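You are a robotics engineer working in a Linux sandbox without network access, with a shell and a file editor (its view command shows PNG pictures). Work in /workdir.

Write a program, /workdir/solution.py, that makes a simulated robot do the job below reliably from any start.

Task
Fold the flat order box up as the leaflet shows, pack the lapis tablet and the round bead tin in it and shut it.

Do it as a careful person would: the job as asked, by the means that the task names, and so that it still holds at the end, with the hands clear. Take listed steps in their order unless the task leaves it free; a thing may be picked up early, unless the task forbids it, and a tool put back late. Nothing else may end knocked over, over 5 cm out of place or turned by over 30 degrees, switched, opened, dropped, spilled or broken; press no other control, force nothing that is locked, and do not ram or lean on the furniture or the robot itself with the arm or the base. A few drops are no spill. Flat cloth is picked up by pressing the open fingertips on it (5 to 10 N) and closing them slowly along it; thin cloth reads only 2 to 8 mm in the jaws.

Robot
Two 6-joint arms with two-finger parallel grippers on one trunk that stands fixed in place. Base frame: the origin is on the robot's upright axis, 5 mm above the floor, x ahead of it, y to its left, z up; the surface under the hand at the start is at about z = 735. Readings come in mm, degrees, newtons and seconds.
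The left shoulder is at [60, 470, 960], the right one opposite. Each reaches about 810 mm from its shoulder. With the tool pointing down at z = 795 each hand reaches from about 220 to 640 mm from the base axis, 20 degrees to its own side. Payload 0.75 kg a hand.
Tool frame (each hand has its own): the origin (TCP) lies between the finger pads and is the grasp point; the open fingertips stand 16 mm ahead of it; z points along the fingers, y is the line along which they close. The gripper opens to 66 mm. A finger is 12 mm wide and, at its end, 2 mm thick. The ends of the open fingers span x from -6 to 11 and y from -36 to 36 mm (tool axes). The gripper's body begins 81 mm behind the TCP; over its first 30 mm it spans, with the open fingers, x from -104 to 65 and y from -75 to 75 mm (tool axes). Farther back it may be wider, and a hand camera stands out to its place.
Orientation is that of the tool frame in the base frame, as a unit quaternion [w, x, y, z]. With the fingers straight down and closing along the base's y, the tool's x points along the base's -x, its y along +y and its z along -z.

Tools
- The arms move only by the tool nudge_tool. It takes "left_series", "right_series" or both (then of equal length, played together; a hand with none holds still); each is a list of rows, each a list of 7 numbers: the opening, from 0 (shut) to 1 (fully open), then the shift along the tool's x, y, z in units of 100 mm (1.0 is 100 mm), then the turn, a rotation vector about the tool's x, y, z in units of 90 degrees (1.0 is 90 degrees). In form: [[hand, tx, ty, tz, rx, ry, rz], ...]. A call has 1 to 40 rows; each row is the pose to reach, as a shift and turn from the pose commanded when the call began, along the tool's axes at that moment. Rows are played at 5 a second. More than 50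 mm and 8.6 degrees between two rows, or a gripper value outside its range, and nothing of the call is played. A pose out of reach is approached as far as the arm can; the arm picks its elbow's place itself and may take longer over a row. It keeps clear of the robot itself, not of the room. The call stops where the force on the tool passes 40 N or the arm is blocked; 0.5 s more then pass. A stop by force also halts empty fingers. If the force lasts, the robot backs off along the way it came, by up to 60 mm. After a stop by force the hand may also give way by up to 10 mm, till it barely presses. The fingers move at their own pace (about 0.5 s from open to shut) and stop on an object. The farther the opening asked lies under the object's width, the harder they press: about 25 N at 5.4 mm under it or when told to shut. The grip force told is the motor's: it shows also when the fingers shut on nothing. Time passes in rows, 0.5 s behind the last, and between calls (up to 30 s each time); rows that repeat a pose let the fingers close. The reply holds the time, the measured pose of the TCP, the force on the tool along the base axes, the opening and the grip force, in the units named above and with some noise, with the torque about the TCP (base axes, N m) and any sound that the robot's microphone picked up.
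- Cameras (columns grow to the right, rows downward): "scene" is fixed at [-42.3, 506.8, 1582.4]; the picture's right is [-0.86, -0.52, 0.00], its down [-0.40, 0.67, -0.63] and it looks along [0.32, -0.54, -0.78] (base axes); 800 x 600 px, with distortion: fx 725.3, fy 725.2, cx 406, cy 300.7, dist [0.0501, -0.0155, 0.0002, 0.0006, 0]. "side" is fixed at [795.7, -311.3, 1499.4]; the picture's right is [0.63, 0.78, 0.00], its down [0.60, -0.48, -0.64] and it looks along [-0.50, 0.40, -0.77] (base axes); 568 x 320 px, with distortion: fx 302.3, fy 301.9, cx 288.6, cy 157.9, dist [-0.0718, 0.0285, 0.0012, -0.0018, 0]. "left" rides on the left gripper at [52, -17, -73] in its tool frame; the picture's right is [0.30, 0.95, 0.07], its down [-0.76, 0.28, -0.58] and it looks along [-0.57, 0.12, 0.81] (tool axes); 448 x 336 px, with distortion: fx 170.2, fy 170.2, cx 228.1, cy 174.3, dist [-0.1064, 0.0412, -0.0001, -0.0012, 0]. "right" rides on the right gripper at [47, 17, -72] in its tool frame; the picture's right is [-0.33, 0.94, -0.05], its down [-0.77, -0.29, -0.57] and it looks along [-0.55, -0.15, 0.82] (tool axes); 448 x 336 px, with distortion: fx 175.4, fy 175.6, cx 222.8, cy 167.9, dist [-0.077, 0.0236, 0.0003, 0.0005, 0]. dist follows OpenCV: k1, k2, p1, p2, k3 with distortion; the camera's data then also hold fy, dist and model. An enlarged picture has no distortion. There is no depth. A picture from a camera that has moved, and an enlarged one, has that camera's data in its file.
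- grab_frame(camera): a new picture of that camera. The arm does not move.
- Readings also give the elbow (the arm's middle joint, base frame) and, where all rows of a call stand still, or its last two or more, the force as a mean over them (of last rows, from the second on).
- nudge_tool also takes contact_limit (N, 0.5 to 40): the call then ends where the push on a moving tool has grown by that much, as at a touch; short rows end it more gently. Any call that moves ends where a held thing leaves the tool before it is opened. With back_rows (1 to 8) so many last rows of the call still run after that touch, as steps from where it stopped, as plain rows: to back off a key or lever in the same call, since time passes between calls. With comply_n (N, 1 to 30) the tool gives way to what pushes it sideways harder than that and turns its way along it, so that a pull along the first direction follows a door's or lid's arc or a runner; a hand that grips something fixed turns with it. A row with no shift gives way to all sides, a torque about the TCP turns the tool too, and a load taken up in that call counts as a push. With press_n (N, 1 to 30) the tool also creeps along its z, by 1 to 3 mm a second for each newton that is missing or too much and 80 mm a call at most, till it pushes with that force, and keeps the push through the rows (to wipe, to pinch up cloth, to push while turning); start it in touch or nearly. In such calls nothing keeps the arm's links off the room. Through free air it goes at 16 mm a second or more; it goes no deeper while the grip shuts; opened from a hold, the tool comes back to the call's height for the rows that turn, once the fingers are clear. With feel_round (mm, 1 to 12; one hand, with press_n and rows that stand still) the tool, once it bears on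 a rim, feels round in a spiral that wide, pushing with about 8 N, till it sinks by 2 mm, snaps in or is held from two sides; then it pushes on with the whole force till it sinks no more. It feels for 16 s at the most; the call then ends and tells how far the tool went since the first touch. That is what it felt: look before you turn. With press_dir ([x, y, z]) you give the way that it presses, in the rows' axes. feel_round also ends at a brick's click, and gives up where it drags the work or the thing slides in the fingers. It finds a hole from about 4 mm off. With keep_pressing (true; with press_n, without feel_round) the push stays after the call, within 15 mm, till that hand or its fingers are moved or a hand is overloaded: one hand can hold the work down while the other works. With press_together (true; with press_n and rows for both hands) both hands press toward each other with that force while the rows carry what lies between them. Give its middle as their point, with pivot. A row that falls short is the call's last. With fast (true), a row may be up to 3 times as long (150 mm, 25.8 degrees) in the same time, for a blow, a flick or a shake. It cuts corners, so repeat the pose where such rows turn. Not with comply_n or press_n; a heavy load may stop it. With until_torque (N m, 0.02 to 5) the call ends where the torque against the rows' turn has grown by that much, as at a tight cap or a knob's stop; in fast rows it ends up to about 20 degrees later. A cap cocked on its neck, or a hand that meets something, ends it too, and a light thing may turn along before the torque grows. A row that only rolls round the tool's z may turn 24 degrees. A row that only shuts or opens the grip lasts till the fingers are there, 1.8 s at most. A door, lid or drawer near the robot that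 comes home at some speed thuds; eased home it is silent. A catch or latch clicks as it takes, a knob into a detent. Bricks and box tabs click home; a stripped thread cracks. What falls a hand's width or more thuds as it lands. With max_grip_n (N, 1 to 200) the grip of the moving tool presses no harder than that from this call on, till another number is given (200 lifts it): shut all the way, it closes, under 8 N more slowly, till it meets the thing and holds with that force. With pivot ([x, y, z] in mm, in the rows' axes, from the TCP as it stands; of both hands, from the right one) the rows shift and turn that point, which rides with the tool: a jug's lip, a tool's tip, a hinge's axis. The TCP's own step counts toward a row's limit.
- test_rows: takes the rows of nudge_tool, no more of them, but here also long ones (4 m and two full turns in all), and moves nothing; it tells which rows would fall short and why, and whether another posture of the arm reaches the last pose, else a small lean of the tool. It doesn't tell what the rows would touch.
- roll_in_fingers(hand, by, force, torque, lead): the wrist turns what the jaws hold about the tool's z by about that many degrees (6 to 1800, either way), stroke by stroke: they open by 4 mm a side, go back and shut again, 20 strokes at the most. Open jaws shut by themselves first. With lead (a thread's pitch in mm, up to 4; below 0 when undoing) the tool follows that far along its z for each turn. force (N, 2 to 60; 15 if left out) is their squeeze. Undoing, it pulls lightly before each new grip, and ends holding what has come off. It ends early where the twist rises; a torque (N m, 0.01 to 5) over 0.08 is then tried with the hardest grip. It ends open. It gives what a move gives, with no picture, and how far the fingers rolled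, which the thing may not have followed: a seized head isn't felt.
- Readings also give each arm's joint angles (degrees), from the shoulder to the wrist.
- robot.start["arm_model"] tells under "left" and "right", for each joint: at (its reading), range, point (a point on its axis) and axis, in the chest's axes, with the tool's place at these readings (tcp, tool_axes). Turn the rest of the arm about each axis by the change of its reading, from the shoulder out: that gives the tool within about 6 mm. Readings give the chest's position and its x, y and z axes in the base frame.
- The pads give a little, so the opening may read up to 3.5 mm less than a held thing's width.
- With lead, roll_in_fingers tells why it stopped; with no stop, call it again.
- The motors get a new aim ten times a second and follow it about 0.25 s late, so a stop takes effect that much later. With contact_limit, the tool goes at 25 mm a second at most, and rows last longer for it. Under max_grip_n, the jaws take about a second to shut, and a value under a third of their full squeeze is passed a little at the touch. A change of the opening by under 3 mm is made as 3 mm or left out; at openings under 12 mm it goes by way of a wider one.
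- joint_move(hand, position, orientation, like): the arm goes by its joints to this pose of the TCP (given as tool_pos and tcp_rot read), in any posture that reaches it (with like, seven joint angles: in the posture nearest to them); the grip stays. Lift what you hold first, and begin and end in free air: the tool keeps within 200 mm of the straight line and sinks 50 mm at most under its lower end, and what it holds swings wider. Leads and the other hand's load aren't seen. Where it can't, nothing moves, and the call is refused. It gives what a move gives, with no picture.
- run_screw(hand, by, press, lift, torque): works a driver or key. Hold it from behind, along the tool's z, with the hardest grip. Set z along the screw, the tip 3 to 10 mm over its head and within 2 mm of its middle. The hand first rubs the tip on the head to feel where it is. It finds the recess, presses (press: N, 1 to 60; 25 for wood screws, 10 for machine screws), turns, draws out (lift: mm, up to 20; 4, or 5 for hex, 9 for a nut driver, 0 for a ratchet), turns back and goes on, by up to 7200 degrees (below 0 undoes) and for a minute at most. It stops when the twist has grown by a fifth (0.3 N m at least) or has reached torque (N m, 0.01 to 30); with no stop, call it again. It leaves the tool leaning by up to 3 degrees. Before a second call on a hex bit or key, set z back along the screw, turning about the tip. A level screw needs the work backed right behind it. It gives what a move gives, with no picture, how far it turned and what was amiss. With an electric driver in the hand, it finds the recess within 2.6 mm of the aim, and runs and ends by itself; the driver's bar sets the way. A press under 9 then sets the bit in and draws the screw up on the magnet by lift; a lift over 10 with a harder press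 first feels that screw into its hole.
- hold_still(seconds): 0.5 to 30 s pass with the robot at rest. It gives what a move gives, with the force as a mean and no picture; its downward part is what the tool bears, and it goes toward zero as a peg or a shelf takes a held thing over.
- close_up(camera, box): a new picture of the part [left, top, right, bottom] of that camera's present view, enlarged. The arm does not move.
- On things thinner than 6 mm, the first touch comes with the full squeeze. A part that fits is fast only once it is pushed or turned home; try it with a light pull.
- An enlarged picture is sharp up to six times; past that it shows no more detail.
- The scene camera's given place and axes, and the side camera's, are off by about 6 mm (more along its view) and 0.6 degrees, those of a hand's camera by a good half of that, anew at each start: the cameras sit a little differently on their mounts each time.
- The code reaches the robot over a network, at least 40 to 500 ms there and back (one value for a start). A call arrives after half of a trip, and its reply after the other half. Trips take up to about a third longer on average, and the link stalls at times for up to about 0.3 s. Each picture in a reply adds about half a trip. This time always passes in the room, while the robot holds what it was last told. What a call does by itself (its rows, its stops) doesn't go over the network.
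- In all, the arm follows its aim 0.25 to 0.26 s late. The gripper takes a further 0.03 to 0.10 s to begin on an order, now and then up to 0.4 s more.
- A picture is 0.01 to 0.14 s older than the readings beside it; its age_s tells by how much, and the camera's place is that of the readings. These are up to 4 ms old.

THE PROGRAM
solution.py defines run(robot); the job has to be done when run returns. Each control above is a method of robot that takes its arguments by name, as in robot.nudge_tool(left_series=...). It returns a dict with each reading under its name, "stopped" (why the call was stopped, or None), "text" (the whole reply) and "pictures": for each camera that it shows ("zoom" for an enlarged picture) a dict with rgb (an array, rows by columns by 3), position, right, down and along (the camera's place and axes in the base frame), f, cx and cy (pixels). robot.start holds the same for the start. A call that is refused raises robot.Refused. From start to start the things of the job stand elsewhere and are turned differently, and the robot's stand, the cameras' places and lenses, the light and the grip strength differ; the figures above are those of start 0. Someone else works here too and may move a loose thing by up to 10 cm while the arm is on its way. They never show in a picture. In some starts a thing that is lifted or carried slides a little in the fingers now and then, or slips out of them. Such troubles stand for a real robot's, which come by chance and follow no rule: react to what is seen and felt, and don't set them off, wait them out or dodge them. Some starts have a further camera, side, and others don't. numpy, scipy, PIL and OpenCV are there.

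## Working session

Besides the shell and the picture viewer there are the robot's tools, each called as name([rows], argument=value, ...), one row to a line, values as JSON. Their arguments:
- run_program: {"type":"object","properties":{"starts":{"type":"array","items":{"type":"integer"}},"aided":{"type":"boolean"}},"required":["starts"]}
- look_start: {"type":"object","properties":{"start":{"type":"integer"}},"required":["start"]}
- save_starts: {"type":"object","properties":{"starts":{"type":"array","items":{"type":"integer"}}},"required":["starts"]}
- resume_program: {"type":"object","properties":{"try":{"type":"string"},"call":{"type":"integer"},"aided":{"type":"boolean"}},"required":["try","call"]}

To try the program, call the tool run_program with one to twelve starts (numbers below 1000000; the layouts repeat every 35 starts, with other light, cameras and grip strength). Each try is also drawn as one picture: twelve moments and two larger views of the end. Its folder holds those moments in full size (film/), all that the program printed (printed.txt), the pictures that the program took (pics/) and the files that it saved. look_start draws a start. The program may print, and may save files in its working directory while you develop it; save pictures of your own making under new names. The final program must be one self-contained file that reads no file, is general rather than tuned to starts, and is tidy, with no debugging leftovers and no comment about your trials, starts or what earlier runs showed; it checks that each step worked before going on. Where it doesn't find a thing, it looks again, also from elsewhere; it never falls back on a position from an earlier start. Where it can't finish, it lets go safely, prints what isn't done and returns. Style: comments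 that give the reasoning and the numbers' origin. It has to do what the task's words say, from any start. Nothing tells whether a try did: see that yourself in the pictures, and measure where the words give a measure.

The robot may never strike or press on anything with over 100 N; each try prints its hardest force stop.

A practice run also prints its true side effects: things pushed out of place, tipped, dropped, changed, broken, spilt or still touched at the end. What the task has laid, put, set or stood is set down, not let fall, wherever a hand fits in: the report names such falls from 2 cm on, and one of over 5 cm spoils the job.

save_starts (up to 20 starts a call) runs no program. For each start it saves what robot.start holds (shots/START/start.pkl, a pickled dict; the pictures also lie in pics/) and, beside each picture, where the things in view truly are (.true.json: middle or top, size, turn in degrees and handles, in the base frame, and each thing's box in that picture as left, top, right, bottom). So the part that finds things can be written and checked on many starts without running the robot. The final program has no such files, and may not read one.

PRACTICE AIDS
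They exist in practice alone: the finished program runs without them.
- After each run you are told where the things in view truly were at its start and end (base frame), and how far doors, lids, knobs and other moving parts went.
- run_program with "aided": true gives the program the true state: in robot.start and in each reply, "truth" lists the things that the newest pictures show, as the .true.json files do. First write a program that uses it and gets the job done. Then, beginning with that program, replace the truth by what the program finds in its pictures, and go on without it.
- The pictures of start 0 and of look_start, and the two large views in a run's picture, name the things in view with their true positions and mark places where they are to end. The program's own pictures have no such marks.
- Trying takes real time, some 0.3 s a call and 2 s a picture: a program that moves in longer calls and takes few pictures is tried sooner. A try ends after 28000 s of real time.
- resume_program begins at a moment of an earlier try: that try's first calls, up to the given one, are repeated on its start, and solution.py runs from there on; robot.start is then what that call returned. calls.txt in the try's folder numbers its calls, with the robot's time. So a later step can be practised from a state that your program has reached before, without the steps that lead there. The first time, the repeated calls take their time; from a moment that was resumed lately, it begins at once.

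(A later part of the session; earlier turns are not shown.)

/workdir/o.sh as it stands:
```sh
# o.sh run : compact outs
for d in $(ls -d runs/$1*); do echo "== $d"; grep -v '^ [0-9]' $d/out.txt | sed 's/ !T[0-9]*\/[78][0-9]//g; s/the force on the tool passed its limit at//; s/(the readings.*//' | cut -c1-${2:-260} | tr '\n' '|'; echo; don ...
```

run_program(starts=[17,0,1,2,8,11,5,14], aided=true)

```text
start 17: the program ran to its end; ended at 947 s after 751 calls; force stops 0; side effects: none; picture: runs/065_start17/film.png
truly, at the start (base frame, mm): flat order box middle [386.0, -225.0, 747.0], turned -151.0 degrees; lapis tablet middle [599.0, 21.0, 753.0], turned -34.0 degrees; flat order box inside top [387.0, -226.0, 748.0], turned -151.0 degrees; round bead tin middle [411.0, 29.0, 754.0], turned -127.0 degrees; flat order box inner wall middle [312.0, -89.0, 747.0], turned to 0.0 degrees (shut 90.0, open 0.0); flat order box left front ear middle [429.0, -84.0, 747.0], turned to -0.0 degrees (shut 90.0, open 0.0); flat order box wall top middle [325.0, -112.0, 747.0], turned to -0.0 degrees (shut 90.0, open 0.0); flat order box front wall middle [338.0, -136.0, 747.0], turned to -0.0 degrees (shut 90.0, open 0.0); flat order box right back ear middle [342.0, -363.0, 747.0], turned to 0.0 degrees (shut 90.0, open 0.0); flat order box back wall middle [434.0, -313.0, 747.0], turned to -0.0 degrees (shut 90.0, open 0.0); flat order box right side middle [293.0, -276.0, 747.0], turned to -0.0 degrees (shut 90.0, open 0.0); flat order box right lid wing middle [398.0, -445.0, 747.0], turned to 0.0 degrees (shut 90.0, open 0.0); flat order box lid middle [480.0, -397.0, 747.0], turned to 0.0 degrees (shut 90.0, open 0.0); flat order box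 left back ear middle [527.0, -262.0, 747.0], turned to 0.0 degrees (shut 90.0, open 0.0); flat order box left side middle [479.0, -174.0, 747.0], turned to -0.0 degrees (shut 90.0, open 0.0); flat order box left lid wing middle [565.0, -354.0, 747.0], turned to 0.0 degrees (shut 90.0, open 0.0)
truly, at the end (base frame, mm): flat order box middle [402.0, 117.0, 747.0], turned -166.0 degrees; lapis tablet middle [375.0, 105.0, 756.0], turned -76.0 degrees; flat order box inside top [403.0, 115.0, 748.0], turned -166.0 degrees; round bead tin middle [440.0, 121.0, 757.0], turned -173.0 degrees; flat order box wall top middle [384.0, 188.0, 795.0], turned to 80.0 degrees (shut 90.0, open 0.0); flat order box front wall middle [383.0, 191.0, 771.0], turned to 89.5 degrees (shut 90.0, open 0.0); flat order box inner wall middle [385.0, 184.0, 772.0], turned to 99.0 degrees (shut 90.0, open 0.0); flat order box right front ear middle [333.0, 175.0, 771.0], turned to 89.6 degrees (shut 90.0, open 0.0); flat order box lid flap middle [466.0, -135.0, 810.0], turned to 85.3 degrees (shut 90.0, open 0.0); flat order box right lid wing middle [363.0, -92.0, 788.0], turned to 47.5 degrees (shut 90.0, open 0.0); flat order box right side middle [323.0, 97.0, 771.0], turned to 88.8 degrees (shut 90.0, open 0.0); flat order box left side middle [481.0, 137.0, 771.0], turned to 90.1 degrees (shut 90.0, open 0.0); flat order box lid middle [450.0, -70.0, 775.0], turned to -0.6 degrees (shut 90.0, open 0.0); flat order box right back ear middle [367.0, 31.0, 771.0], turned to 86.6 degrees (shut 90.0, open 0.0); flat order box left back ear middle [473.0, 59.0, 771.0], turned to 88.5 degrees (shut 90.0, open 0.0); flat order box left lid wing middle [535.0, -48.0, 789.0], turned to 50.1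 degrees (shut 90.0, open 0.0)
truly, parts that move: flat order box inner wall turns from 90 (shut) to 0 (open) degrees: 0 at the start, 0 to 107.7 on the way, 99 at the end; flat order box left front ear turns from 90 (shut) to 0 (open) degrees: -0 at the start, -1.4 to 165.2 on the way, 89.6 at the end; flat order box wall top turns from 90 (shut) to 0 (open) degrees: -0 at the start, -0.1 to 96.1 on the way, 80 at the end; flat order box front wall turns from 90 (shut) to 0 (open) degrees: -0 at the start, -0 to 90.6 on the way, 89.5 at the end; flat order box right back ear turns from 90 (shut) to 0 (open) degrees: 0 at the start, -1.9 to 172 on the way, 86.6 at the end; flat order box back wall turns from 90 (shut) to 0 (open) degrees: -0 at the start, -1.2 to 80.5 on the way, 13.7 at the end; flat order box right side turns from 90 (shut) to 0 (open) degrees: -0 at the start, -0 to 135.3 on the way, 88.8 at the end; flat order box right lid wing turns from 90 (shut) to 0 (open) degrees: 0 at the start, 0 to 96.9 on the way, 47.5 at the end

start 0: the program ran to its end; ended at 853 s after 695 calls; force stops 0; side effects: none; picture: runs/065_start0/film.png
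truly, at the start (base frame, mm): flat order box middle [316.0, 20.0, 737.0], turned 159.0 degrees; lapis tablet middle [358.0, 354.0, 744.0], turned 100.0 degrees; flat order box inside top [316.0, 18.0, 738.0], turned 159.0 degrees; round bead tin middle [243.0, 249.0, 745.0], turned 59.0 degrees; flat order box right side middle [218.0, 58.0, 737.0], turned to 0.0 degrees (shut 90.0, open 0.0); flat order box back wall middle [280.0, -74.0, 737.0], turned to -0.0 degrees (shut 90.0, open 0.0); flat order box front wall middle [353.0, 114.0, 737.0], turned to -0.0 degrees (shut 90.0, open 0.0); flat order box right back ear middle [182.0, -35.0, 737.0], turned to 0.0 degrees (shut 90.0, open 0.0); flat order box left side middle [415.0, -19.0, 737.0], turned to -0.0 degrees (shut 90.0, open 0.0); flat order box right front ear middle [255.0, 154.0, 737.0], turned to -0.0 degrees (shut 90.0, open 0.0); flat order box wall top middle [363.0, 139.0, 737.0], turned to -0.0 degrees (shut 90.0, open 0.0); flat order box left back ear middle [378.0, -112.0, 737.0], turned to 0.0 degrees (shut 90.0, open 0.0); flat order box inner wall middle [373.0, 164.0, 737.0], turned to 0.0 degrees (shut 90.0, open 0.0); flat order box left front ear middle [452.0, 77.0, 737.0], turned to -0.0 degrees (shut 90.0, open 0.0); flat order box lid middle [245.0, -163.0, 737.0], turned to 0.0 degrees (shut 90.0, open 0.0); flat order box right lid wing middle [155.0, -131.0, 737.0], turned to 0.0 degrees (shut 90.0, open 0.0)
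truly, at the end (base frame, mm): flat order box middle [368.0, 111.0, 737.0], turned -166.0 degrees; lapis tablet middle [341.0, 100.0, 747.0], turned 105.0 degrees; flat order box inside top [368.0, 109.0, 738.0], turned -166.0 degrees; round bead tin middle [401.0, 116.0, 748.0], turned -106.0 degrees; flat order box wall top middle [351.0, 183.0, 785.0], turned to 80.0 degrees (shut 90.0, open 0.0); flat order box front wall middle [350.0, 186.0, 761.0], turned to 89.5 degrees (shut 90.0, open 0.0); flat order box inner wall middle [351.0, 179.0, 762.0], turned to 99.0 degrees (shut 90.0, open 0.0); flat order box lid flap middle [430.0, -140.0, 801.0], turned to 86.2 degrees (shut 90.0, open 0.0); flat order box right lid wing middle [327.0, -97.0, 779.0], turned to 49.6 degrees (shut 90.0, open 0.0); flat order box left side middle [447.0, 130.0, 761.0], turned to 91.0 degrees (shut 90.0, open 0.0); flat order box right side middle [289.0, 92.0, 761.0], turned to 89.3 degrees (shut 90.0, open 0.0); flat order box lid middle [414.0, -76.0, 765.0], turned to -0.6 degrees (shut 90.0, open 0.0); flat order box left back ear middle [438.0, 52.0, 760.0], turned to 89.2 degrees (shut 90.0, open 0.0); flat order box right back ear middle [332.0, 28.0, 761.0], turned to 91.5 degrees (shut 90.0, open 0.0); flat order box left lid wing middle [499.0, -55.0, 780.0], turned to 55.8 degrees (shut 90.0, open 0.0); flat order box back wall middle [392.0, 14.0, 742.0], turned to 14.1 degrees (shut 90.0, open 0.0)
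truly, parts that move: flat order box right side turns from 90 (shut) to 0 (open) degrees: 0 at the start, 0 to 139.1 on the way, 89.3 at the end; flat order box back wall turns from 90 (shut) to 0 (open) degrees: -0 at the start, -1.1 to 81.3 on the way, 14.1 at the end; flat order box front wall turns from 90 (shut) to 0 (open) degrees: -0 at the start, -0.1 to 90.5 on the way, 89.5 at the end; flat order box right back ear turns from 90 (shut) to 0 (open) degrees: 0 at the start, -9.6 to 172 on the way, 91.5 at the end; flat order box left side turns from 90 (shut) to 0 (open) degrees: -0 at the start, -0 to 145.4 on the way, 91 at the end; flat order box right front ear turns from 90 (shut) to 0 (open) degrees: -0 at the start, -9.6 to 164.5 on the way, 89.6 at the end; flat order box wall top turns from 90 (shut) to 0 (open) degrees: -0 at the start, -0 to 97 on the way, 80 at the end; flat order box left back ear turns from 90 (shut) to 0 (open) degrees: 0 at the start, -25.8 to 172 on the way, 89.2 at the end

start 1: the program ran to its end; ended at 120 s after 61 calls; force stops 0; side effects: none; picture: runs/065_start1/film.png
truly, at the start (base frame, mm): flat order box middle [481.0, -258.0, 739.0], turned 162.0 degrees; lapis tablet middle [558.0, -57.0, 746.0], turned -32.0 degrees; flat order box inside top [480.0, -260.0, 740.0], turned 162.0 degrees; round bead tin middle [342.0, 140.0, 746.0], turned 107.0 degrees; flat order box right side middle [380.0, -226.0, 739.0], turned to -0.0 degrees (shut 90.0, open 0.0); flat order box right front ear middle [412.0, -128.0, 739.0], turned to -0.0 degrees (shut 90.0, open 0.0); flat order box right back ear middle [350.0, -321.0, 739.0], turned to 0.0 degrees (shut 90.0, open 0.0); flat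 order box front wall middle [512.0, -162.0, 739.0], turned to -0.0 degrees (shut 90.0, open 0.0); flat order box back wall middle [450.0, -354.0, 739.0], turned to -0.0 degrees (shut 90.0, open 0.0); flat order box wall top middle [520.0, -136.0, 739.0], turned to -0.0 degrees (shut 90.0, open 0.0); flat order box inner wall middle [528.0, -111.0, 739.0], turned to 0.0 degrees (shut 90.0, open 0.0); flat order box right lid wing middle [329.0, -419.0, 739.0], turned to 0.0 degrees (shut 90.0, open 0.0); flat order box left side middle [581.0, -291.0, 739.0], turned to -0.0 degrees (shut 90.0, open 0.0); flat order box lid middle [421.0, -445.0, 739.0], turned to 0.0 degrees (shut 90.0, open 0.0); flat order box left front ear middle [613.0, -193.0, 739.0], turned to -0.0 degrees (shut 90.0, open 0.0); flat order box left back ear middle [551.0, -386.0, 739.0], turned to 0.0 degrees (shut 90.0, open 0.0)
truly, at the end (base frame, mm): flat order box middle [481.0, -258.0, 739.0], turned 162.0 degrees; lapis tablet middle [558.0, -57.0, 746.0], turned -32.0 degrees; flat order box inside top [480.0, -260.0, 740.0], turned 162.0 degrees; round bead tin middle [342.0, 140.0, 746.0], turned 107.0 degrees; flat order box right back ear middle [350.0, -321.0, 739.0], turned to 0.0 degrees (shut 90.0, open 0.0); flat order box right lid wing middle [329.0, -419.0, 739.0], turned to 0.0 degrees (shut 90.0, open 0.0); flat order box right side middle [380.0, -226.0, 739.0], turned to -0.0 degrees (shut 90.0, open 0.0); flat order box back wall middle [450.0, -354.0, 739.0], turned to -0.0 degrees (shut 90.0, open 0.0); flat order box lid middle [421.0, -445.0, 739.0], turned to 0.0 degrees (shut 90.0, open 0.0); flat order box lid flap middle [393.0, -532.0, 739.0], turned to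 0.0 degrees (shut 90.0, open 0.0); flat order box right front ear middle [412.0, -128.0, 739.0], turned to -0.0 degrees (shut 90.0, open 0.0); flat order box left lid wing middle [510.0, -477.0, 739.0], turned to 0.0 degrees (shut 90.0, open 0.0); flat order box left back ear middle [551.0, -386.0, 739.0], turned to 0.0 degrees (shut 90.0, open 0.0); flat order box front wall middle [512.0, -162.0, 739.0], turned to -0.0 degrees (shut 90.0, open 0.0); flat order box left side middle [581.0, -291.0, 739.0], turned to -0.0 degrees (shut 90.0, open 0.0); flat order box wall top middle [520.0, -136.0, 739.0], turned to -0.0 degrees (shut 90.0, open 0.0)
truly, parts that move: flat order box right side turns from 90 (shut) to 0 (open) degrees: -0 at the start, -0 to -0 on the way, -0 at the end; flat order box right front ear turns from 90 (shut) to 0 (open) degrees: -0 at the start, -0 to -0 on the way, -0 at the end; flat order box right back ear turns from 90 (shut) to 0 (open) degrees: 0 at the start, 0 to 0 on the way, 0 at the end; flat order box front wall turns from 90 (shut) to 0 (open) degrees: -0 at the start, -0 to -0 on the way, -0 at the end; flat order box back wall turns from 90 (shut) to 0 (open) degrees: -0 at the start, -0 to -0 on the way, -0 at the end; flat order box wall top turns from 90 (shut) to 0 (open) degrees: -0 at the start, -0 to -0 on the way, -0 at the end; flat order box inner wall turns from 90 (shut) to 0 (open) degrees: 0 at the start, 0 to 0 on the way, 0 at the end; flat order box right lid wing turns from 90 (shut) to 0 (open) degrees: 0 at the start, 0 to 0 on the way, 0 at the end

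start 2: the program ran to its end; ended at 927 s after 784 calls; force stops 0; side effects: none; picture: runs/065_start2/film.png
truly, at the start (base frame, mm): flat order box middle [454.0, 14.0, 742.0], turned -178.0 degrees; lapis tablet middle [308.0, 241.0, 749.0], turned -86.0 degrees; flat order box inside top [454.0, 12.0, 743.0], turned -178.0 degrees; round bead tin middle [436.0, 270.0, 749.0], turned -162.0 degrees; flat order box right side middle [348.0, 11.0, 742.0], turned to -0.0 degrees (shut 90.0, open 0.0); flat order box right back ear middle [352.0, -90.0, 742.0], turned to 0.0 degrees (shut 90.0, open 0.0); flat order box right front ear middle [345.0, 113.0, 742.0], turned to -0.0 degrees (shut 90.0, open 0.0); flat order box inner wall middle [449.0, 169.0, 742.0], turned to 0.0 degrees (shut 90.0, open 0.0); flat order box back wall middle [457.0, -87.0, 742.0], turned to -0.0 degrees (shut 90.0, open 0.0); flat order box right lid wing middle [365.0, -188.0, 742.0], turned to 0.0 degrees (shut 90.0, open 0.0); flat order box front wall middle [451.0, 115.0, 742.0], turned to -0.0 degrees (shut 90.0, open 0.0); flat order box wall top middle [450.0, 142.0, 742.0], turned to -0.0 degrees (shut 90.0, open 0.0); flat order box lid middle [460.0, -182.0, 742.0], turned to 0.0 degrees (shut 90.0, open 0.0); flat order box left side middle [560.0, 17.0, 742.0], turned to -0.0 degrees (shut 90.0, open 0.0); flat order box left front ear middle [556.0, 119.0, 742.0], turned to -0.0 degrees (shut 90.0, open 0.0); flat order box left back ear middle [562.0, -83.0, 742.0], turned to 0.0 degrees (shut 90.0, open 0.0)
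truly, at the end (base frame, mm): flat order box middle [397.0, 115.0, 742.0], turned -165.0 degrees; lapis tablet middle [368.0, 106.0, 752.0], turned -73.0 degrees; flat order box inside top [397.0, 113.0, 743.0], turned -165.0 degrees; round bead tin middle [432.0, 120.0, 752.0], turned -147.0 degrees; flat order box wall top middle [378.0, 186.0, 790.0], turned to 80.9 degrees (shut 90.0, open 0.0); flat order box front wall middle [377.0, 189.0, 766.0], turned to 89.5 degrees (shut 90.0, open 0.0); flat order box inner wall middle [379.0, 183.0, 767.0], turned to 98.1 degrees (shut 90.0, open 0.0); flat order box lid flap middle [462.0, -136.0, 807.0], turned to 85.0 degrees (shut 90.0, open 0.0); flat order box right lid wing middle [359.0, -94.0, 785.0], turned to 48.6 degrees (shut 90.0, open 0.0); flat order box right side middle [318.0, 95.0, 766.0], turned to 89.9 degrees (shut 90.0, open 0.0); flat order box left side middle [476.0, 136.0, 766.0], turned to 89.7 degrees (shut 90.0, open 0.0); flat order box lid middle [445.0, -72.0, 770.0], turned to -0.4 degrees (shut 90.0, open 0.0); flat order box right back ear middle [363.0, 29.0, 766.0], turned to 85.8 degrees (shut 90.0, open 0.0); flat order box left back ear middle [468.0, 57.0, 766.0], turned to 87.3 degrees (shut 90.0, open 0.0); flat order box left lid wing middle [530.0, -49.0, 785.0], turned to 52.5 degrees (shut 90.0, open 0.0); flat order box back wall middle [422.0, 18.0, 748.0], turned to 14.0 degrees (shut 90.0, open 0.0)
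truly, parts that move: flat order box right side turns from 90 (shut) to 0 (open) degrees: -0 at the start, -0 to 139.1 on the way, 89.9 at the end; flat order box right back ear turns from 90 (shut) to 0 (open) degrees: 0 at the start, -9.5 to 170.4 on the way, 85.8 at the end; flat order box right front ear turns from 90 (shut) to 0 (open) degrees: -0 at the start, -9.5 to 164.9 on the way, 89.6 at the end; flat order box inner wall turns from 90 (shut) to 0 (open) degrees: 0 at the start, 0 to 118.7 on the way, 98.1 at the end; flat order box back wall turns from 90 (shut) to 0 (open) degrees: -0 at the start, -1.3 to 81 on the way, 14 at the end; flat order box right lid wing turns from 90 (shut) to 0 (open) degrees: 0 at the start, 0 to 99.6 on the way, 48.6 at the end; flat order box front wall turns from 90 (shut) to 0 (open) degrees: -0 at the start, -0 to 90.6 on the way, 89.5 at the end; flat order box wall top turns from 90 (shut) to 0 (open) degrees: -0 at the start, -0 to 97.6 on the way, 80.9 at the end

start 8: the program ran to its end; ended at 1563 s after 1351 calls; force stops 1, the hardest at 46 N; side effects: none; picture: runs/065_start8/film.png
truly, at the start (base frame, mm): flat order box middle [305.0, -256.0, 740.0], turned 176.0 degrees; lapis tablet middle [366.0, 41.0, 747.0], turned -147.0 degrees; flat order box inside top [305.0, -258.0, 742.0], turned 176.0 degrees; round bead tin middle [520.0, 28.0, 748.0], turned 175.0 degrees; flat order box back wall middle [298.0, -357.0, 740.0], turned to -0.0 degrees (shut 90.0, open 0.0); flat order box lid middle [292.0, -452.0, 740.0], turned to 0.0 degrees (shut 90.0, open 0.0); flat order box left back ear middle [403.0, -363.0, 740.0], turned to 0.0 degrees (shut 90.0, open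 0.0); flat order box left lid wing middle [387.0, -462.0, 740.0], turned to 0.0 degrees (shut 90.0, open 0.0); order box leaflet middle [531.0, -321.0, 872.0], turned -97.0 degrees; flat order box right back ear middle [193.0, -349.0, 740.0], turned to 0.0 degrees (shut 90.0, open 0.0); flat order box right lid wing middle [196.0, -449.0, 740.0], turned to 0.0 degrees (shut 90.0, open 0.0); flat order box inner wall middle [315.0, -101.0, 740.0], turned to 0.0 degrees (shut 90.0, open 0.0); flat order box left side middle [410.0, -263.0, 740.0], turned to -0.0 degrees (shut 90.0, open 0.0); flat order box lid flap middle [285.0, -543.0, 740.0], turned to 0.0 degrees (shut 90.0, open 0.0); flat order box wall top middle [314.0, -128.0, 740.0], turned to -0.0 degrees (shut 90.0, open 0.0); flat order box right side middle [199.0, -249.0, 740.0], turned to -0.0 degrees (shut 90.0, open 0.0)
truly, at the end (base frame, mm): flat order box middle [353.0, 133.0, 740.0], turned -176.0 degrees; lapis tablet middle [323.0, 128.0, 750.0], turned -85.0 degrees; flat order box inside top [353.0, 131.0, 742.0], turned -176.0 degrees; round bead tin middle [389.0, 131.0, 751.0], turned 30.0 degrees; flat order box wall top middle [348.0, 206.0, 789.0], turned to 80.0 degrees (shut 90.0, open 0.0); flat order box front wall middle [347.0, 209.0, 765.0], turned to 89.5 degrees (shut 90.0, open 0.0); flat order box inner wall middle [348.0, 202.0, 766.0], turned to 99.0 degrees (shut 90.0, open 0.0); flat order box left front ear middle [400.0, 210.0, 765.0], turned to 89.6 degrees (shut 90.0, open 0.0); order box leaflet middle [531.0, -321.0, 872.0], turned -97.0 degrees; flat order box lid flap middle [369.0, -88.0, 857.0], turned to 79.8 degrees (shut 90.0, open 0.0); flat order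 box right side middle [271.0, 127.0, 765.0], turned to 89.2 degrees (shut 90.0, open 0.0); flat order box left side middle [435.0, 139.0, 765.0], turned to 89.0 degrees (shut 90.0, open 0.0); flat order box right lid wing middle [277.0, -45.0, 805.0], turned to 48.3 degrees (shut 90.0, open 0.0); flat order box lid middle [366.0, -45.0, 793.0], turned to 36.3 degrees (shut 90.0, open 0.0); flat order box right back ear middle [304.0, 54.0, 765.0], turned to 87.2 degrees (shut 90.0, open 0.0); flat order box left back ear middle [414.0, 59.0, 765.0], turned to 80.9 degrees (shut 90.0, open 0.0)
truly, parts that move: flat order box back wall turns from 90 (shut) to 0 (open) degrees: -0 at the start, -1.2 to 24.4 on the way, 5.4 at the end; flat order box lid turns from 90 (shut) to 0 (open) degrees: 0 at the start, -0.5 to 85.6 on the way, 36.3 at the end; flat order box left back ear turns from 90 (shut) to 0 (open) degrees: 0 at the start, -17.5 to 170.5 on the way, 80.9 at the end; flat order box left lid wing turns from 90 (shut) to 0 (open) degrees: 0 at the start, 0 to 112.9 on the way, 55.5 at the end; flat order box right back ear turns from 90 (shut) to 0 (open) degrees: 0 at the start, -17 to 171.6 on the way, 87.2 at the end; flat order box right lid wing turns from 90 (shut) to 0 (open) degrees: 0 at the start, 0 to 98.7 on the way, 48.3 at the end; flat order box inner wall turns from 90 (shut) to 0 (open) degrees: 0 at the start, 0 to 110 on the way, 99 at the end; flat order box left side turns from 90 (shut) to 0 (open) degrees: -0 at the start, -0 to 142.4 on the way, 89 at the end

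start 11: the program ran to its end; ended at 14 s after 9 calls; force stops 0; side effects: none; picture: runs/065_start11/film.png
truly, at the start (base frame, mm): flat order box middle [486.0, -186.0, 741.0], turned 173.0 degrees; lapis tablet middle [602.0, 97.0, 747.0], turned -120.0 degrees; flat order box inside top [486.0, -188.0, 742.0], turned 173.0 degrees; round bead tin middle [467.0, 156.0, 748.0], turned -127.0 degrees; flat order box right side middle [381.0, -174.0, 741.0], turned to -0.0 degrees (shut 90.0, open 0.0); flat order box right back ear middle [369.0, -273.0, 741.0], turned to 0.0 degrees (shut 90.0, open 0.0); flat order box back wall middle [474.0, -286.0, 741.0], turned to -0.0 degrees (shut 90.0, open 0.0); flat order box right front ear middle [394.0, -72.0, 741.0], turned to -0.0 degrees (shut 90.0, open 0.0); flat order box right lid wing middle [368.0, -373.0, 741.0], turned to 0.0 degrees (shut 90.0, open 0.0); flat order box front wall middle [498.0, -86.0, 741.0], turned to -0.0 degrees (shut 90.0, open 0.0); flat order box lid middle [462.0, -381.0, 741.0], turned to 0.0 degrees (shut 90.0, open 0.0); flat order box wall top middle [502.0, -59.0, 741.0], turned to -0.0 degrees (shut 90.0, open 0.0); flat order box left side middle [591.0, -199.0, 741.0], turned to -0.0 degrees (shut 90.0, open 0.0); flat order box inner wall middle [505.0, -32.0, 741.0], turned to 0.0 degrees (shut 90.0, open 0.0); flat order box left back ear middle [579.0, -299.0, 741.0], turned to 0.0 degrees (shut 90.0, open 0.0); flat order box left front ear middle [603.0, -98.0, 741.0], turned to -0.0 degrees (shut 90.0, open 0.0)
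truly, at the end (base frame, mm): flat order box middle [486.0, -186.0, 741.0], turned 173.0 degrees; lapis tablet middle [602.0, 97.0, 747.0], turned -120.0 degrees; flat order box inside top [486.0, -188.0, 742.0], turned 173.0 degrees; round bead tin middle [467.0, 156.0, 748.0], turned -127.0 degrees; flat order box right lid wing middle [368.0, -373.0, 741.0], turned to 0.0 degrees (shut 90.0, open 0.0); flat order box right back ear middle [369.0, -273.0, 741.0], turned to 0.0 degrees (shut 90.0, open 0.0); flat order box lid middle [462.0, -381.0, 741.0], turned to 0.0 degrees (shut 90.0, open 0.0); flat order box back wall middle [474.0, -286.0, 741.0], turned to -0.0 degrees (shut 90.0, open 0.0); flat order box lid flap middle [452.0, -472.0, 741.0], turned to 0.0 degrees (shut 90.0, open 0.0); flat order box right side middle [381.0, -174.0, 741.0], turned to -0.0 degrees (shut 90.0, open 0.0); flat order box left lid wing middle [557.0, -396.0, 741.0], turned to 0.0 degrees (shut 90.0, open 0.0); flat order box left back ear middle [579.0, -299.0, 741.0], turned to 0.0 degrees (shut 90.0, open 0.0); flat order box right front ear middle [394.0, -72.0, 741.0], turned to -0.0 degrees (shut 90.0, open 0.0); flat order box left side middle [591.0, -199.0, 741.0], turned to -0.0 degrees (shut 90.0, open 0.0); flat order box front wall middle [498.0, -86.0, 741.0], turned to -0.0 degrees (shut 90.0, open 0.0); flat order box wall top middle [502.0, -59.0, 741.0], turned to -0.0 degrees (shut 90.0, open 0.0)
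truly, parts that move: flat order box right side turns from 90 (shut) to 0 (open) degrees: -0 at the start, -0 to -0 on the way, -0 at the end; flat order box right back ear turns from 90 (shut) to 0 (open) degrees: 0 at the start, 0 to 0 on the way, 0 at the end; flat order box back wall turns from 90 (shut) to 0 (open) degrees: -0 at the start, -0 to -0 on the way, -0 at the end; flat order box right front ear turns from 90 (shut) to 0 (open) degrees: -0 at the start, -0 to -0 on the way, -0 at the end; flat order box right lid wing turns from 90 (shut) to 0 (open) degrees: 0 at the start, 0 to 0 on the way, 0 at the end; flat order box front wall turns from 90 (shut) to 0 (open) degrees: -0 at the start, -0 to -0 on the way, -0 at the end; flat order box lid turns from 90 (shut) to 0 (open) degrees: 0 at the start, 0 to 0 on the way, 0 at the end; flat order box wall top turns from 90 (shut) to 0 (open) degrees: -0 at the start, -0 to -0 on the way, -0 at the end

start 5: the program ran to its end; ended at 0 s after 1 calls; force stops 0; side effects: none; picture: runs/065_start5/film.png
truly, at the start (base frame, mm): flat order box middle [381.0, -269.0, 745.0], turned -179.0 degrees; lapis tablet middle [438.0, 49.0, 752.0], turned 157.0 degrees; flat order box inside top [381.0, -271.0, 747.0], turned -179.0 degrees; round bead tin middle [345.0, 101.0, 753.0], turned 118.0 degrees; flat order box inner wall middle [377.0, -114.0, 745.0], turned to 0.0 degrees (shut 90.0, open 0.0); flat order box wall top middle [378.0, -141.0, 745.0], turned to -0.0 degrees (shut 90.0, open 0.0); flat order box right front ear middle [273.0, -169.0, 745.0], turned to -0.0 degrees (shut 90.0, open 0.0); flat order box front wall middle [378.0, -168.0, 745.0], turned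 to -0.0 degrees (shut 90.0, open 0.0); flat order box back wall middle [383.0, -370.0, 745.0], turned to -0.0 degrees (shut 90.0, open 0.0); flat order box lid middle [386.0, -465.0, 745.0], turned to 0.0 degrees (shut 90.0, open 0.0); flat order box left front ear middle [484.0, -164.0, 745.0], turned to -0.0 degrees (shut 90.0, open 0.0); flat order box right back ear middle [278.0, -372.0, 745.0], turned to 0.0 degrees (shut 90.0, open 0.0); flat order box left back ear middle [489.0, -367.0, 745.0], turned to 0.0 degrees (shut 90.0, open 0.0); flat order box right lid wing middle [290.0, -471.0, 745.0], turned to 0.0 degrees (shut 90.0, open 0.0); flat order box left lid wing middle [481.0, -466.0, 745.0], turned to 0.0 degrees (shut 90.0, open 0.0); flat order box right side middle [275.0, -272.0, 745.0], turned to -0.0 degrees (shut 90.0, open 0.0)
truly, at the end (base frame, mm): flat order box middle [381.0, -269.0, 745.0], turned -179.0 degrees; lapis tablet middle [438.0, 49.0, 752.0], turned 157.0 degrees; flat order box inside top [381.0, -271.0, 747.0], turned -179.0 degrees; round bead tin middle [345.0, 101.0, 753.0], turned 118.0 degrees; flat order box inner wall middle [377.0, -114.0, 745.0], turned to 0.0 degrees (shut 90.0, open 0.0); flat order box wall top middle [378.0, -141.0, 745.0], turned to -0.0 degrees (shut 90.0, open 0.0); flat order box right front ear middle [273.0, -169.0, 745.0], turned to -0.0 degrees (shut 90.0, open 0.0); flat order box front wall middle [378.0, -168.0, 745.0], turned to -0.0 degrees (shut 90.0, open 0.0); flat order box back wall middle [383.0, -370.0, 745.0], turned to -0.0 degrees (shut 90.0, open 0.0); flat order box lid middle [386.0, -465.0, 745.0], turned to 0.0 degrees (shut 90.0, open 0.0); flat order box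 left front ear middle [484.0, -164.0, 745.0], turned to -0.0 degrees (shut 90.0, open 0.0); flat order box right back ear middle [278.0, -372.0, 745.0], turned to 0.0 degrees (shut 90.0, open 0.0); flat order box left back ear middle [489.0, -367.0, 745.0], turned to 0.0 degrees (shut 90.0, open 0.0); flat order box right lid wing middle [290.0, -471.0, 745.0], turned to 0.0 degrees (shut 90.0, open 0.0); flat order box left lid wing middle [481.0, -466.0, 745.0], turned to 0.0 degrees (shut 90.0, open 0.0); flat order box right side middle [275.0, -272.0, 745.0], turned to -0.0 degrees (shut 90.0, open 0.0)
truly, parts that move: flat order box inner wall turns from 90 (shut) to 0 (open) degrees: 0 at the start, 0 to 0 on the way, 0 at the end; flat order box wall top turns from 90 (shut) to 0 (open) degrees: -0 at the start, -0 to -0 on the way, -0 at the end; flat order box right front ear turns from 90 (shut) to 0 (open) degrees: -0 at the start, -0 to -0 on the way, -0 at the end; flat order box front wall turns from 90 (shut) to 0 (open) degrees: -0 at the start, -0 to -0 on the way, -0 at the end; flat order box back wall turns from 90 (shut) to 0 (open) degrees: -0 at the start, -0 to -0 on the way, -0 at the end; flat order box lid turns from 90 (shut) to 0 (open) degrees: 0 at the start, 0 to 0 on the way, 0 at the end; flat order box left front ear turns from 90 (shut) to 0 (open) degrees: -0 at the start, -0 to -0 on the way, -0 at the end; flat order box right back ear turns from 90 (shut) to 0 (open) degrees: 0 at the start, 0 to 0 on the way, 0 at the end

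start 14: the program ran to its end; ended at 990 s after 845 calls; force stops 0; side effects: none; picture: runs/065_start14/film.png
truly, at the start (base frame, mm): flat order box middle [473.0, -55.0, 750.0], turned -159.0 degrees; lapis tablet middle [364.0, 221.0, 756.0], turned 82.0 degrees; flat order box inside top [473.0, -56.0, 751.0], turned -159.0 degrees; round bead tin middle [405.0, 351.0, 758.0], turned 166.0 degrees; flat order box right front ear middle [337.0, 3.0, 750.0], turned to -0.0 degrees (shut 90.0, open 0.0); flat order box right side middle [374.0, -93.0, 750.0], turned to -0.0 degrees (shut 90.0, open 0.0); flat order box inner wall middle [417.0, 90.0, 750.0], turned to 0.0 degrees (shut 90.0, open 0.0); flat order box front wall middle [436.0, 39.0, 750.0], turned to -0.0 degrees (shut 90.0, open 0.0); flat order box right back ear middle [410.0, -186.0, 750.0], turned to 0.0 degrees (shut 90.0, open 0.0); flat order box wall top middle [426.0, 65.0, 750.0], turned to -0.0 degrees (shut 90.0, open 0.0); flat order box back wall middle [509.0, -149.0, 750.0], turned to -0.0 degrees (shut 90.0, open 0.0); flat order box left front ear middle [534.0, 79.0, 750.0], turned to -0.0 degrees (shut 90.0, open 0.0); flat order box right lid wing middle [455.0, -275.0, 750.0], turned to 0.0 degrees (shut 90.0, open 0.0); flat order box left side middle [571.0, -17.0, 750.0], turned to -0.0 degrees (shut 90.0, open 0.0); flat order box lid middle [543.0, -238.0, 750.0], turned to 0.0 degrees (shut 90.0, open 0.0); flat order box left back ear middle [607.0, -110.0, 750.0], turned to 0.0 degrees (shut 90.0, open 0.0)
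truly, at the end (base frame, mm): flat order box middle [409.0, 115.0, 750.0], turned -169.0 degrees; lapis tablet middle [382.0, 107.0, 759.0], turned 102.0 degrees; flat order box inside top [409.0, 114.0, 751.0], turned -169.0 degrees; round bead tin middle [443.0, 118.0, 761.0], turned 174.0 degrees; flat order box wall top middle [395.0, 187.0, 799.0], turned to 80.7 degrees (shut 90.0, open 0.0); flat order box front wall middle [394.0, 191.0, 774.0], turned to 89.5 degrees (shut 90.0, open 0.0); flat order box inner wall middle [395.0, 184.0, 775.0], turned to 98.3 degrees (shut 90.0, open 0.0); flat order box lid flap middle [459.0, -137.0, 817.0], turned to 87.3 degrees (shut 90.0, open 0.0); flat order box right lid wing middle [358.0, -91.0, 793.0], turned to 45.9 degrees (shut 90.0, open 0.0); flat order box right side middle [329.0, 99.0, 774.0], turned to 89.8 degrees (shut 90.0, open 0.0); flat order box left side middle [489.0, 131.0, 774.0], turned to 89.2 degrees (shut 90.0, open 0.0); flat order box lid middle [446.0, -74.0, 780.0], turned to -0.1 degrees (shut 90.0, open 0.0); flat order box right back ear middle [370.0, 32.0, 774.0], turned to 87.3 degrees (shut 90.0, open 0.0); flat order box left back ear middle [477.0, 52.0, 774.0], turned to 85.5 degrees (shut 90.0, open 0.0); flat order box left lid wing middle [533.0, -56.0, 794.0], turned to 51.1 degrees (shut 90.0, open 0.0); flat order box back wall middle [428.0, 17.0, 756.0], turned to 14.6 degrees (shut 90.0, open 0.0)
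truly, parts that move: flat order box right front ear turns from 90 (shut) to 0 (open) degrees: -0 at the start, -7.6 to 164.2 on the way, 89.6 at the end; flat order box right side turns from 90 (shut) to 0 (open) degrees: -0 at the start, -0 to 138.2 on the way, 89.8 at the end; flat order box inner wall turns from 90 (shut) to 0 (open) degrees: 0 at the start, 0 to 107.5 on the way, 98.3 at the end; flat order box front wall turns from 90 (shut) to 0 (open) degrees: -0 at the start, -0 to 90.4 on the way, 89.5 at the end; flat order box right back ear turns from 90 (shut) to 0 (open) degrees: 0 at the start, -7.6 to 171.8 on the way, 87.3 at the end; flat order box wall top turns from 90 (shut) to 0 (open) degrees: -0 at the start, -0 to 97.3 on the way, 80.7 at the end; flat order box back wall turns from 90 (shut) to 0 (open) degrees: -0 at the start, -1.2 to 80.6 on the way, 14.6 at the end; flat order box left front ear turns from 90 (shut) to 0 (open) degrees: -0 at the start, -0.1 to 166.6 on the way, 89.6 at the end
```

```bash
cd /workdir; bash o.sh 065
```

```text
== runs/065_start0
42 survey: cal[1 3 0]z-0 tab[-1 1]0 tin[1 -1] True0f0f1121131112211011 cal[0 4 0]z-0 tab[0 2]4 tin[-1 -2] |70 Ls: Ls86 Lf-11 Lb-11 m87/86 |120 Rs: Rs82 to[385 34]-0 m82/82 |150 Rb: Rb92 m94/92 |185 Lb: Lb90 m90/90 |220 Rf: Rf87 m86/87 |269 Lf: Lf85 to[369 10]10 m86/85 | # 311 stopped in row 5 (left hand): the held thing left the tool; the commanded pose is now the measured one| # 350 heard: click, click|366 F: |418 Bk: Lb89 Bk9 Lid-3 to[356 10]-0 m9/9 |464 Lw: Lid0 Lw56 to[393 113]-11 m58/56 |505 Rw: Rw50 to[392 109]-1 m50/50 e3|536 Fl: Bk12 Fl86 m92/86 e4|packing: the tin is not to be found|packing: the tin is not to be found|packing: the tin is not to be found|packing: the tin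 is not to be found|packing: the tin is not to be found|695 TROUBLE the packing does not come right: to[370 115]14 tab[-1 0]0 tab[0 1]-1 tin[0 0] no tin no tin no tin no tin tab[1 -1]3 no tin no tin no tin tab[1 -1]3 no tin no tin no tin tab[1 -1]3 no tin no tin no tin tab[1 -1]3 no tin no tin no tin |end 852 s cpu 63|
== runs/065_start1
46 survey: cal[2 1 0]z-3 tab[-2 1]0 no tin True0f0f012011111 cal[3 2 1]z-0 tab[0 1]0 no tin |61 TROUBLE the tin is not to be found: no tin no tin no tin |end 119 s cpu 28|
== runs/065_start11
== runs/065_start14
40 survey: cal[0 -2 0]z3 tab[-1 3]-2 tin[-1 1] True0f0f11110201112 cal[-3 -1 0]z3 tab[0 3]-2 tin[1 1] |63 -: tab[-2 0]-2 tab[-2 -1]-1 |186 look err [6.3 0.1 -1 ]|189 Ls: Ls79 to[393 -105]22 to[388 -111]22 to[386 -112]22 to[386 -112]22 to[384 -113]22 False0f0f11110201112 m86/79 e6|236 Rs: Rs82 to[431 12]10 m81/82 |265 Rb: Rb88 m90/88 |311 Lb: Lb86 to[412 12]0 m87/86 |344 Rf: Rf85 m82/85 |379 Lf: Lf86 m87/86 |479 look err [-3.1 4.1 1.2]|479 F FAILED: F51 !T80/51,I0/50 e5|485 F FAILED: !T80/51,I0/50 e4|498 look err [-3.4 4.8 1 ]| # 525 heard: click, click|540 F: !T80/51,I0/50 !T80/51,I0/50 e6|572 Bk: Lb86 Bk9 Lid-3 m9/9 |616 Lw: Lid0 Lw51 to[405 115]-0 m52/51 |667 Rw: Bk12 Rw46 to[404 109]10 m45/46 e3|701 Fl: Fl87 m90/87 e5|packing: the tin is not to be found|packing: the tin is not to be found|packing: the tablet is not to be found|packing: the tablet is not to be found|packing: the tablet is not to be found|845 TROUBLE the packing does not come right: Bk15 tab[-1 -1]-1 tab[1 1]-2 no tin tin[0 0] tin[1 -1] no tin no tin no tin no tin no tablet no tin no tin no tin no tablet no tablet no tablet no tablet no tablet no tablet no tablet no tablet no tablet |end 989 s cpu 77|
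== runs/065_start17
40 survey: cal[-8 -3 0]z-2 tab[0 4]-2 tin[1 2] True0f0f1220152412031 cal[-4 -3 0]z1 tab[-1 3]2 tin[0 0] |94 -: tin[1 4] tin[0 3] tab[1 3]-2 tab[0 -1]-1 rake tab[1 3]-1 tab[0 4]0 |177 Ls: Ls80 to[374 -160]27 to[376 -143]27 True0f0f2221143312032101211015 cal[-3 -3 0]z1 m81/80 e3|213 Rs: Rs80 m80/80 |246 Rb: Rb87 m90/87 |278 Lb: Lb89 m92/89 |321 Rf: Rf85 to[411 12]-0 m84/85 |356 Lf: Lf86 m87/86 | # 433 heard: click, click|448 F: |480 Bk: Lb89 Bk9 Lid-3 m9/9 |524 Lw: Lid0 Lw50 to[407 111]-1 m54/50 e3|555 Rw: Rw48 m46/48 e5|586 Fl: Bk12 Fl85 m90/85 e3|packing: the tin is not to be found|packing: the tin is not to be found|packing: the tin is not to be found|packing: the tin is not to be found|packing: the tin is not to be found|751 TROUBLE the packing does not come right: to[403 114]14 tab[1 2]0 tab[1 1]0 tin[0 2] no tin no tin no tin no tin tab[1 0]0 no tin no tin no tin tab[1 0]0 no tin no tin no tin tab[1 0]0 no tin no tin no tin tab[1 0]0 no tin no tin no tin |end 946 s cpu 71|
== runs/065_start2
40 survey: cal[3 3 0]z-3 tab[0 2]2 tin[-1 2] True0f0f023212312110010 cal[1 0 0]z-1 tab[0 2]2 tin[-1 0] |77 -: tin[0 1] tin[0 2] tab[1 0]2 tab[0 1]1 |219 look err [7.1 -0.6 -1 ]|222 Ls: Ls80 to[406 -34]3 to[400 -40]3 to[400 -38]3 to[399 -40]3 to[401 -38]3 to[400 -40]4 True0f0f023312313110011101202103 cal[1 -1 0]z-0 m80/80 e7|255 Rs: Rs82 m82/82 |287 Rb: Rb86 m88/86 |320 Lb: Lb88 m90/88 |352 Rf: Rf83 m81/83 |382 Lf: Lf87 m90/87 | # 477 heard: click, click|492 F: to[412 9]-0 |523 Bk: Rs90 Bk9 Lid-3 m9/9 |569 Lw: Lid0 Lw53 to[404 112]-0 m58/53 e3|604 Rw: Rw49 m46/49 e4|635 Fl: Bk13 Fl85 m88/85 e4|packing: the tin is not to be found|packing: the tin is not to be found|packing: the tablet is not to be found|packing: the tablet is not to be found|packing: the tablet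 is not to be found|784 TROUBLE the packing does not come right: to[397 115]15 tab[-2 2]-3 tab[1 3]1 tin[0 2] no tin no tin no tin no tin no tablet no tin no tin no tin no tablet no tablet no tablet no tablet no tablet no tablet no tablet no tablet no tablet |end 926 s cpu 74|
== runs/065_start5
== runs/065_start8
46 survey: cal[-1 -2 0]z-1 tab[-1 1]-1 tin[2 1] True0f0f20101130101 cal[-1 -1 0]z0 tab[-1 2]-1 tin[3 -1] |89 -: tin[4 5] tin[1 4] tab[3 4]-1 tab[2 6]0 |177 Ls: Ls84 Lf-5 Lb-5 to[297 -155]-5 to[294 -41]-7 True0f0f321102101011145001121 cal[1 1 0]z0 m87/84 e3|225 Rs: Rs84 Rf-5 Rb-5 to[401 10]-30 m84/84 |258 Rb: Rb88 m90/88 |304 Lb: Lb87 to[369 10]-20 m88/87 |336 Rf: Ls89 Rf88 m86/88 |365 Lf: Lf87 m87/87 |491 F FAILED: F51 to[353 49]-10 !I100/77 !T80/53,I0/48 |497 F FAILED: !T80/53,I0/48 |561 F FAILED: !T81/53,I1/48 !T81/53,I1/48 !I0/108 |567 F FAILED: !I0/108 | # 593 stopped in row 10 (left hand):  46 N |front wall: a hand was stopped| # 596 stopped in row 3 (left hand): the arm was blocked; the commanded pose is now the measured one|front wall: the left hand met something on its way|606 F FAILED: Rs84 Ls85 Rf87 Lf83 F41 T53 !I0/108 !I0/107 !I35/63 | # 652 heard: click, click|667 F: !I35/63 !I35/63,I35/99 |696 Bk: Bk3 Lid10,I35/99,I35/99,I35/99 m9/3 |755 Lw: Lid4 Lw56,I35/99,I35/99 to[374 109]-20,I35/99,I35/99,I35/99 m57/56 |812 Rw: Rw48,I35/99,I35/99 to[375 150]-1,I35/99,I36/99,I36/99 m50/48 |848 Fl: Lid2 Fl85,I36/99,I36/99,I36/99 m87/85 |914 packing: Lid9,I36/99,I36/99 to[353 134]5,I37/99 tab[1 2]0 tab[-1 1]1,I37/99 tin[0 0] tin[0 1] tab[1 1]1 tin[0 1] |LOOK FAILED|997 Lid FAILED:,I37/99,I37/99,I37/99,Bk87/6,Rw88/48,Lw88/56 m88/48,88/56,I38/99,Rw88/48 |1003 Lid FAILED:,I38/99,Rw88/48 |1088 Lid FAILED: Lid38,I39/99,Lw88/56,I40/99,Rw87/48,Lw88/56,I40/99,Bk89/6,Rw88/48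,Lw88/56 m88/48,88/56,I40/99,Rw88/48 e4|1094 Lid FAILED:,I40/99,Rw88/48 e5|1175 Lid FAILED: Lid37 Fl80,I41/99,Lw88/56,I41/99,Rw88/48,Lw88/56,I41/99,Bk88/5,Rw88/48,Lw88/56 m88/48,88/56,I41/99,Rw88/48 e4|1181 Lid FAILED:,I41/99,Rw88/48 e3|1260 Lid FAILED: Lid37 Fl80,I42/99,I42/99,Rw87/48,I42/99,Bk89/5,Rw88/48,Lw88/56 m88/48,88/56,I42/99,Rw88/48 e3|1266 Lid FAILED:,I43/99,Rw88/48 |1351 Lid FAILED: Lid36 Fl80,I43/99,I43/99,Rw87/48,I43/99,Bk88/5,Rw88/48,Lw88/56 m88/48,88/56,I43/99,Rw87/48 e4|1351 TROUBLE the lid does not come right: |end 1562 s cpu 149|
```

```bash
cd /workdir && ls && wc -l src/*.py && cat mk.sh && cat o.sh && ls runs | tail -12
```

```text
an.py
an2.py
c1.py
cal1.py
cal2.py
cal7.py
cal_start7.py
chk.sh
col.py
col2.py
col3.py
d.py
d_all.py
dry.py
e1.py
e2.py
e3.py
e4.py
e5.py
e6.py
e7.py
e8.py
e9.py
ed.py
fake.py
fl.py
gap.py
geo.py
joints.pkl
k.py
kin0.py
kin1.py
last.sh
lg.py
lib0.py
log.pkl
mk.sh
mkcal.py
mont.py
o.sh
old
out.txt
p1.py
p2.py
pics
pin.py
pl.py
rec.pkl
rec.py
rect.py
runs
sag.py
sag2.py
shots
solution.py
src
st_back_wall_299.b64
st_back_wall_355.b64
st_back_wall_384.b64
st_far_back_ear_172.b64
st_far_back_ear_183.b64
st_far_back_ear_212.b64
st_far_front_ear_226.b64
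st_far_front_ear_254.b64
st_far_front_ear_283.b64
st_far_side_76.b64
st_far_side_84.b64
st_far_side_93.b64
st_far_wing_329.b64
st_far_wing_385.b64
st_far_wing_411.b64
st_flap_396.b64
st_flap_454.b64
st_flap_478.b64
st_front_wall_253.b64
st_front_wall_281.b64
st_front_wall_310.b64
st_lid_484.b64
st_lid_529.b64
st_lid_549.b64
st_near_back_ear_145.b64
st_near_back_ear_152.b64
st_near_back_ear_185.b64
st_near_front_ear_199.b64
st_near_front_ear_214.b64
st_near_front_ear_243.b64
st_near_side_104.b64
st_near_side_124.b64
st_near_side_155.b64
st_near_wing_356.b64
st_near_wing_425.b64
st_near_wing_438.b64
st_packing_423.b64
st_packing_481.b64
st_tablet_505.b64
st_tin_528.b64
start0
stiff.py
t1.py
t2.py
t3.py
t4.py
t5.py
tf1.py
tf2.py
tf3.py
tmp
top.py
top2.py
top3.py
tv1.py
w1.py
why.py
why2.py
wp.py
x1.py
   144 src/10_geometry.py
    35 src/15_hand.py
   248 src/20_arm.py
   127 src/30_box.py
   332 src/35_vision.py
   114 src/37_eyes.py
   116 src/40_room.py
   362 src/50_bench.py
   385 src/60_work.py
   141 src/70_job.py
    41 src/dev.py
    96 src/dev2.py
    25 src/devhand.py
  2166 total
# mk.sh [cfg-python] [state-file]
cat src/[1-9]*.py src/dev.py src/dev2.py > solution.py
echo "CFG.update($1)" >> solution.py
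if [ -n "$2" ]; then echo "CFG['state']='$(cat $2)'" >> solution.py; ls $2; fi
if [ -n "$3" ]; then cat $3 >> solution.py; fi
python3 -m pyflakes solution.py 2>/dev/null | grep -i undefined
# o.sh run : compact outs
for d in $(ls -d runs/$1*); do echo "== $d"; grep -v '^ [0-9]' $d/out.txt | sed 's/ !T[0-9]*\/[78][0-9]//g; s/the force on the tool passed its limit at//; s/(the readings.*//' | cut -c1-${2:-260} | tr '\n' '|'; echo; done
062_start2
062_start8
063_start0
064_start0
065_start0
065_start1
065_start11
065_start14
065_start17
065_start2
065_start5
065_start8
```

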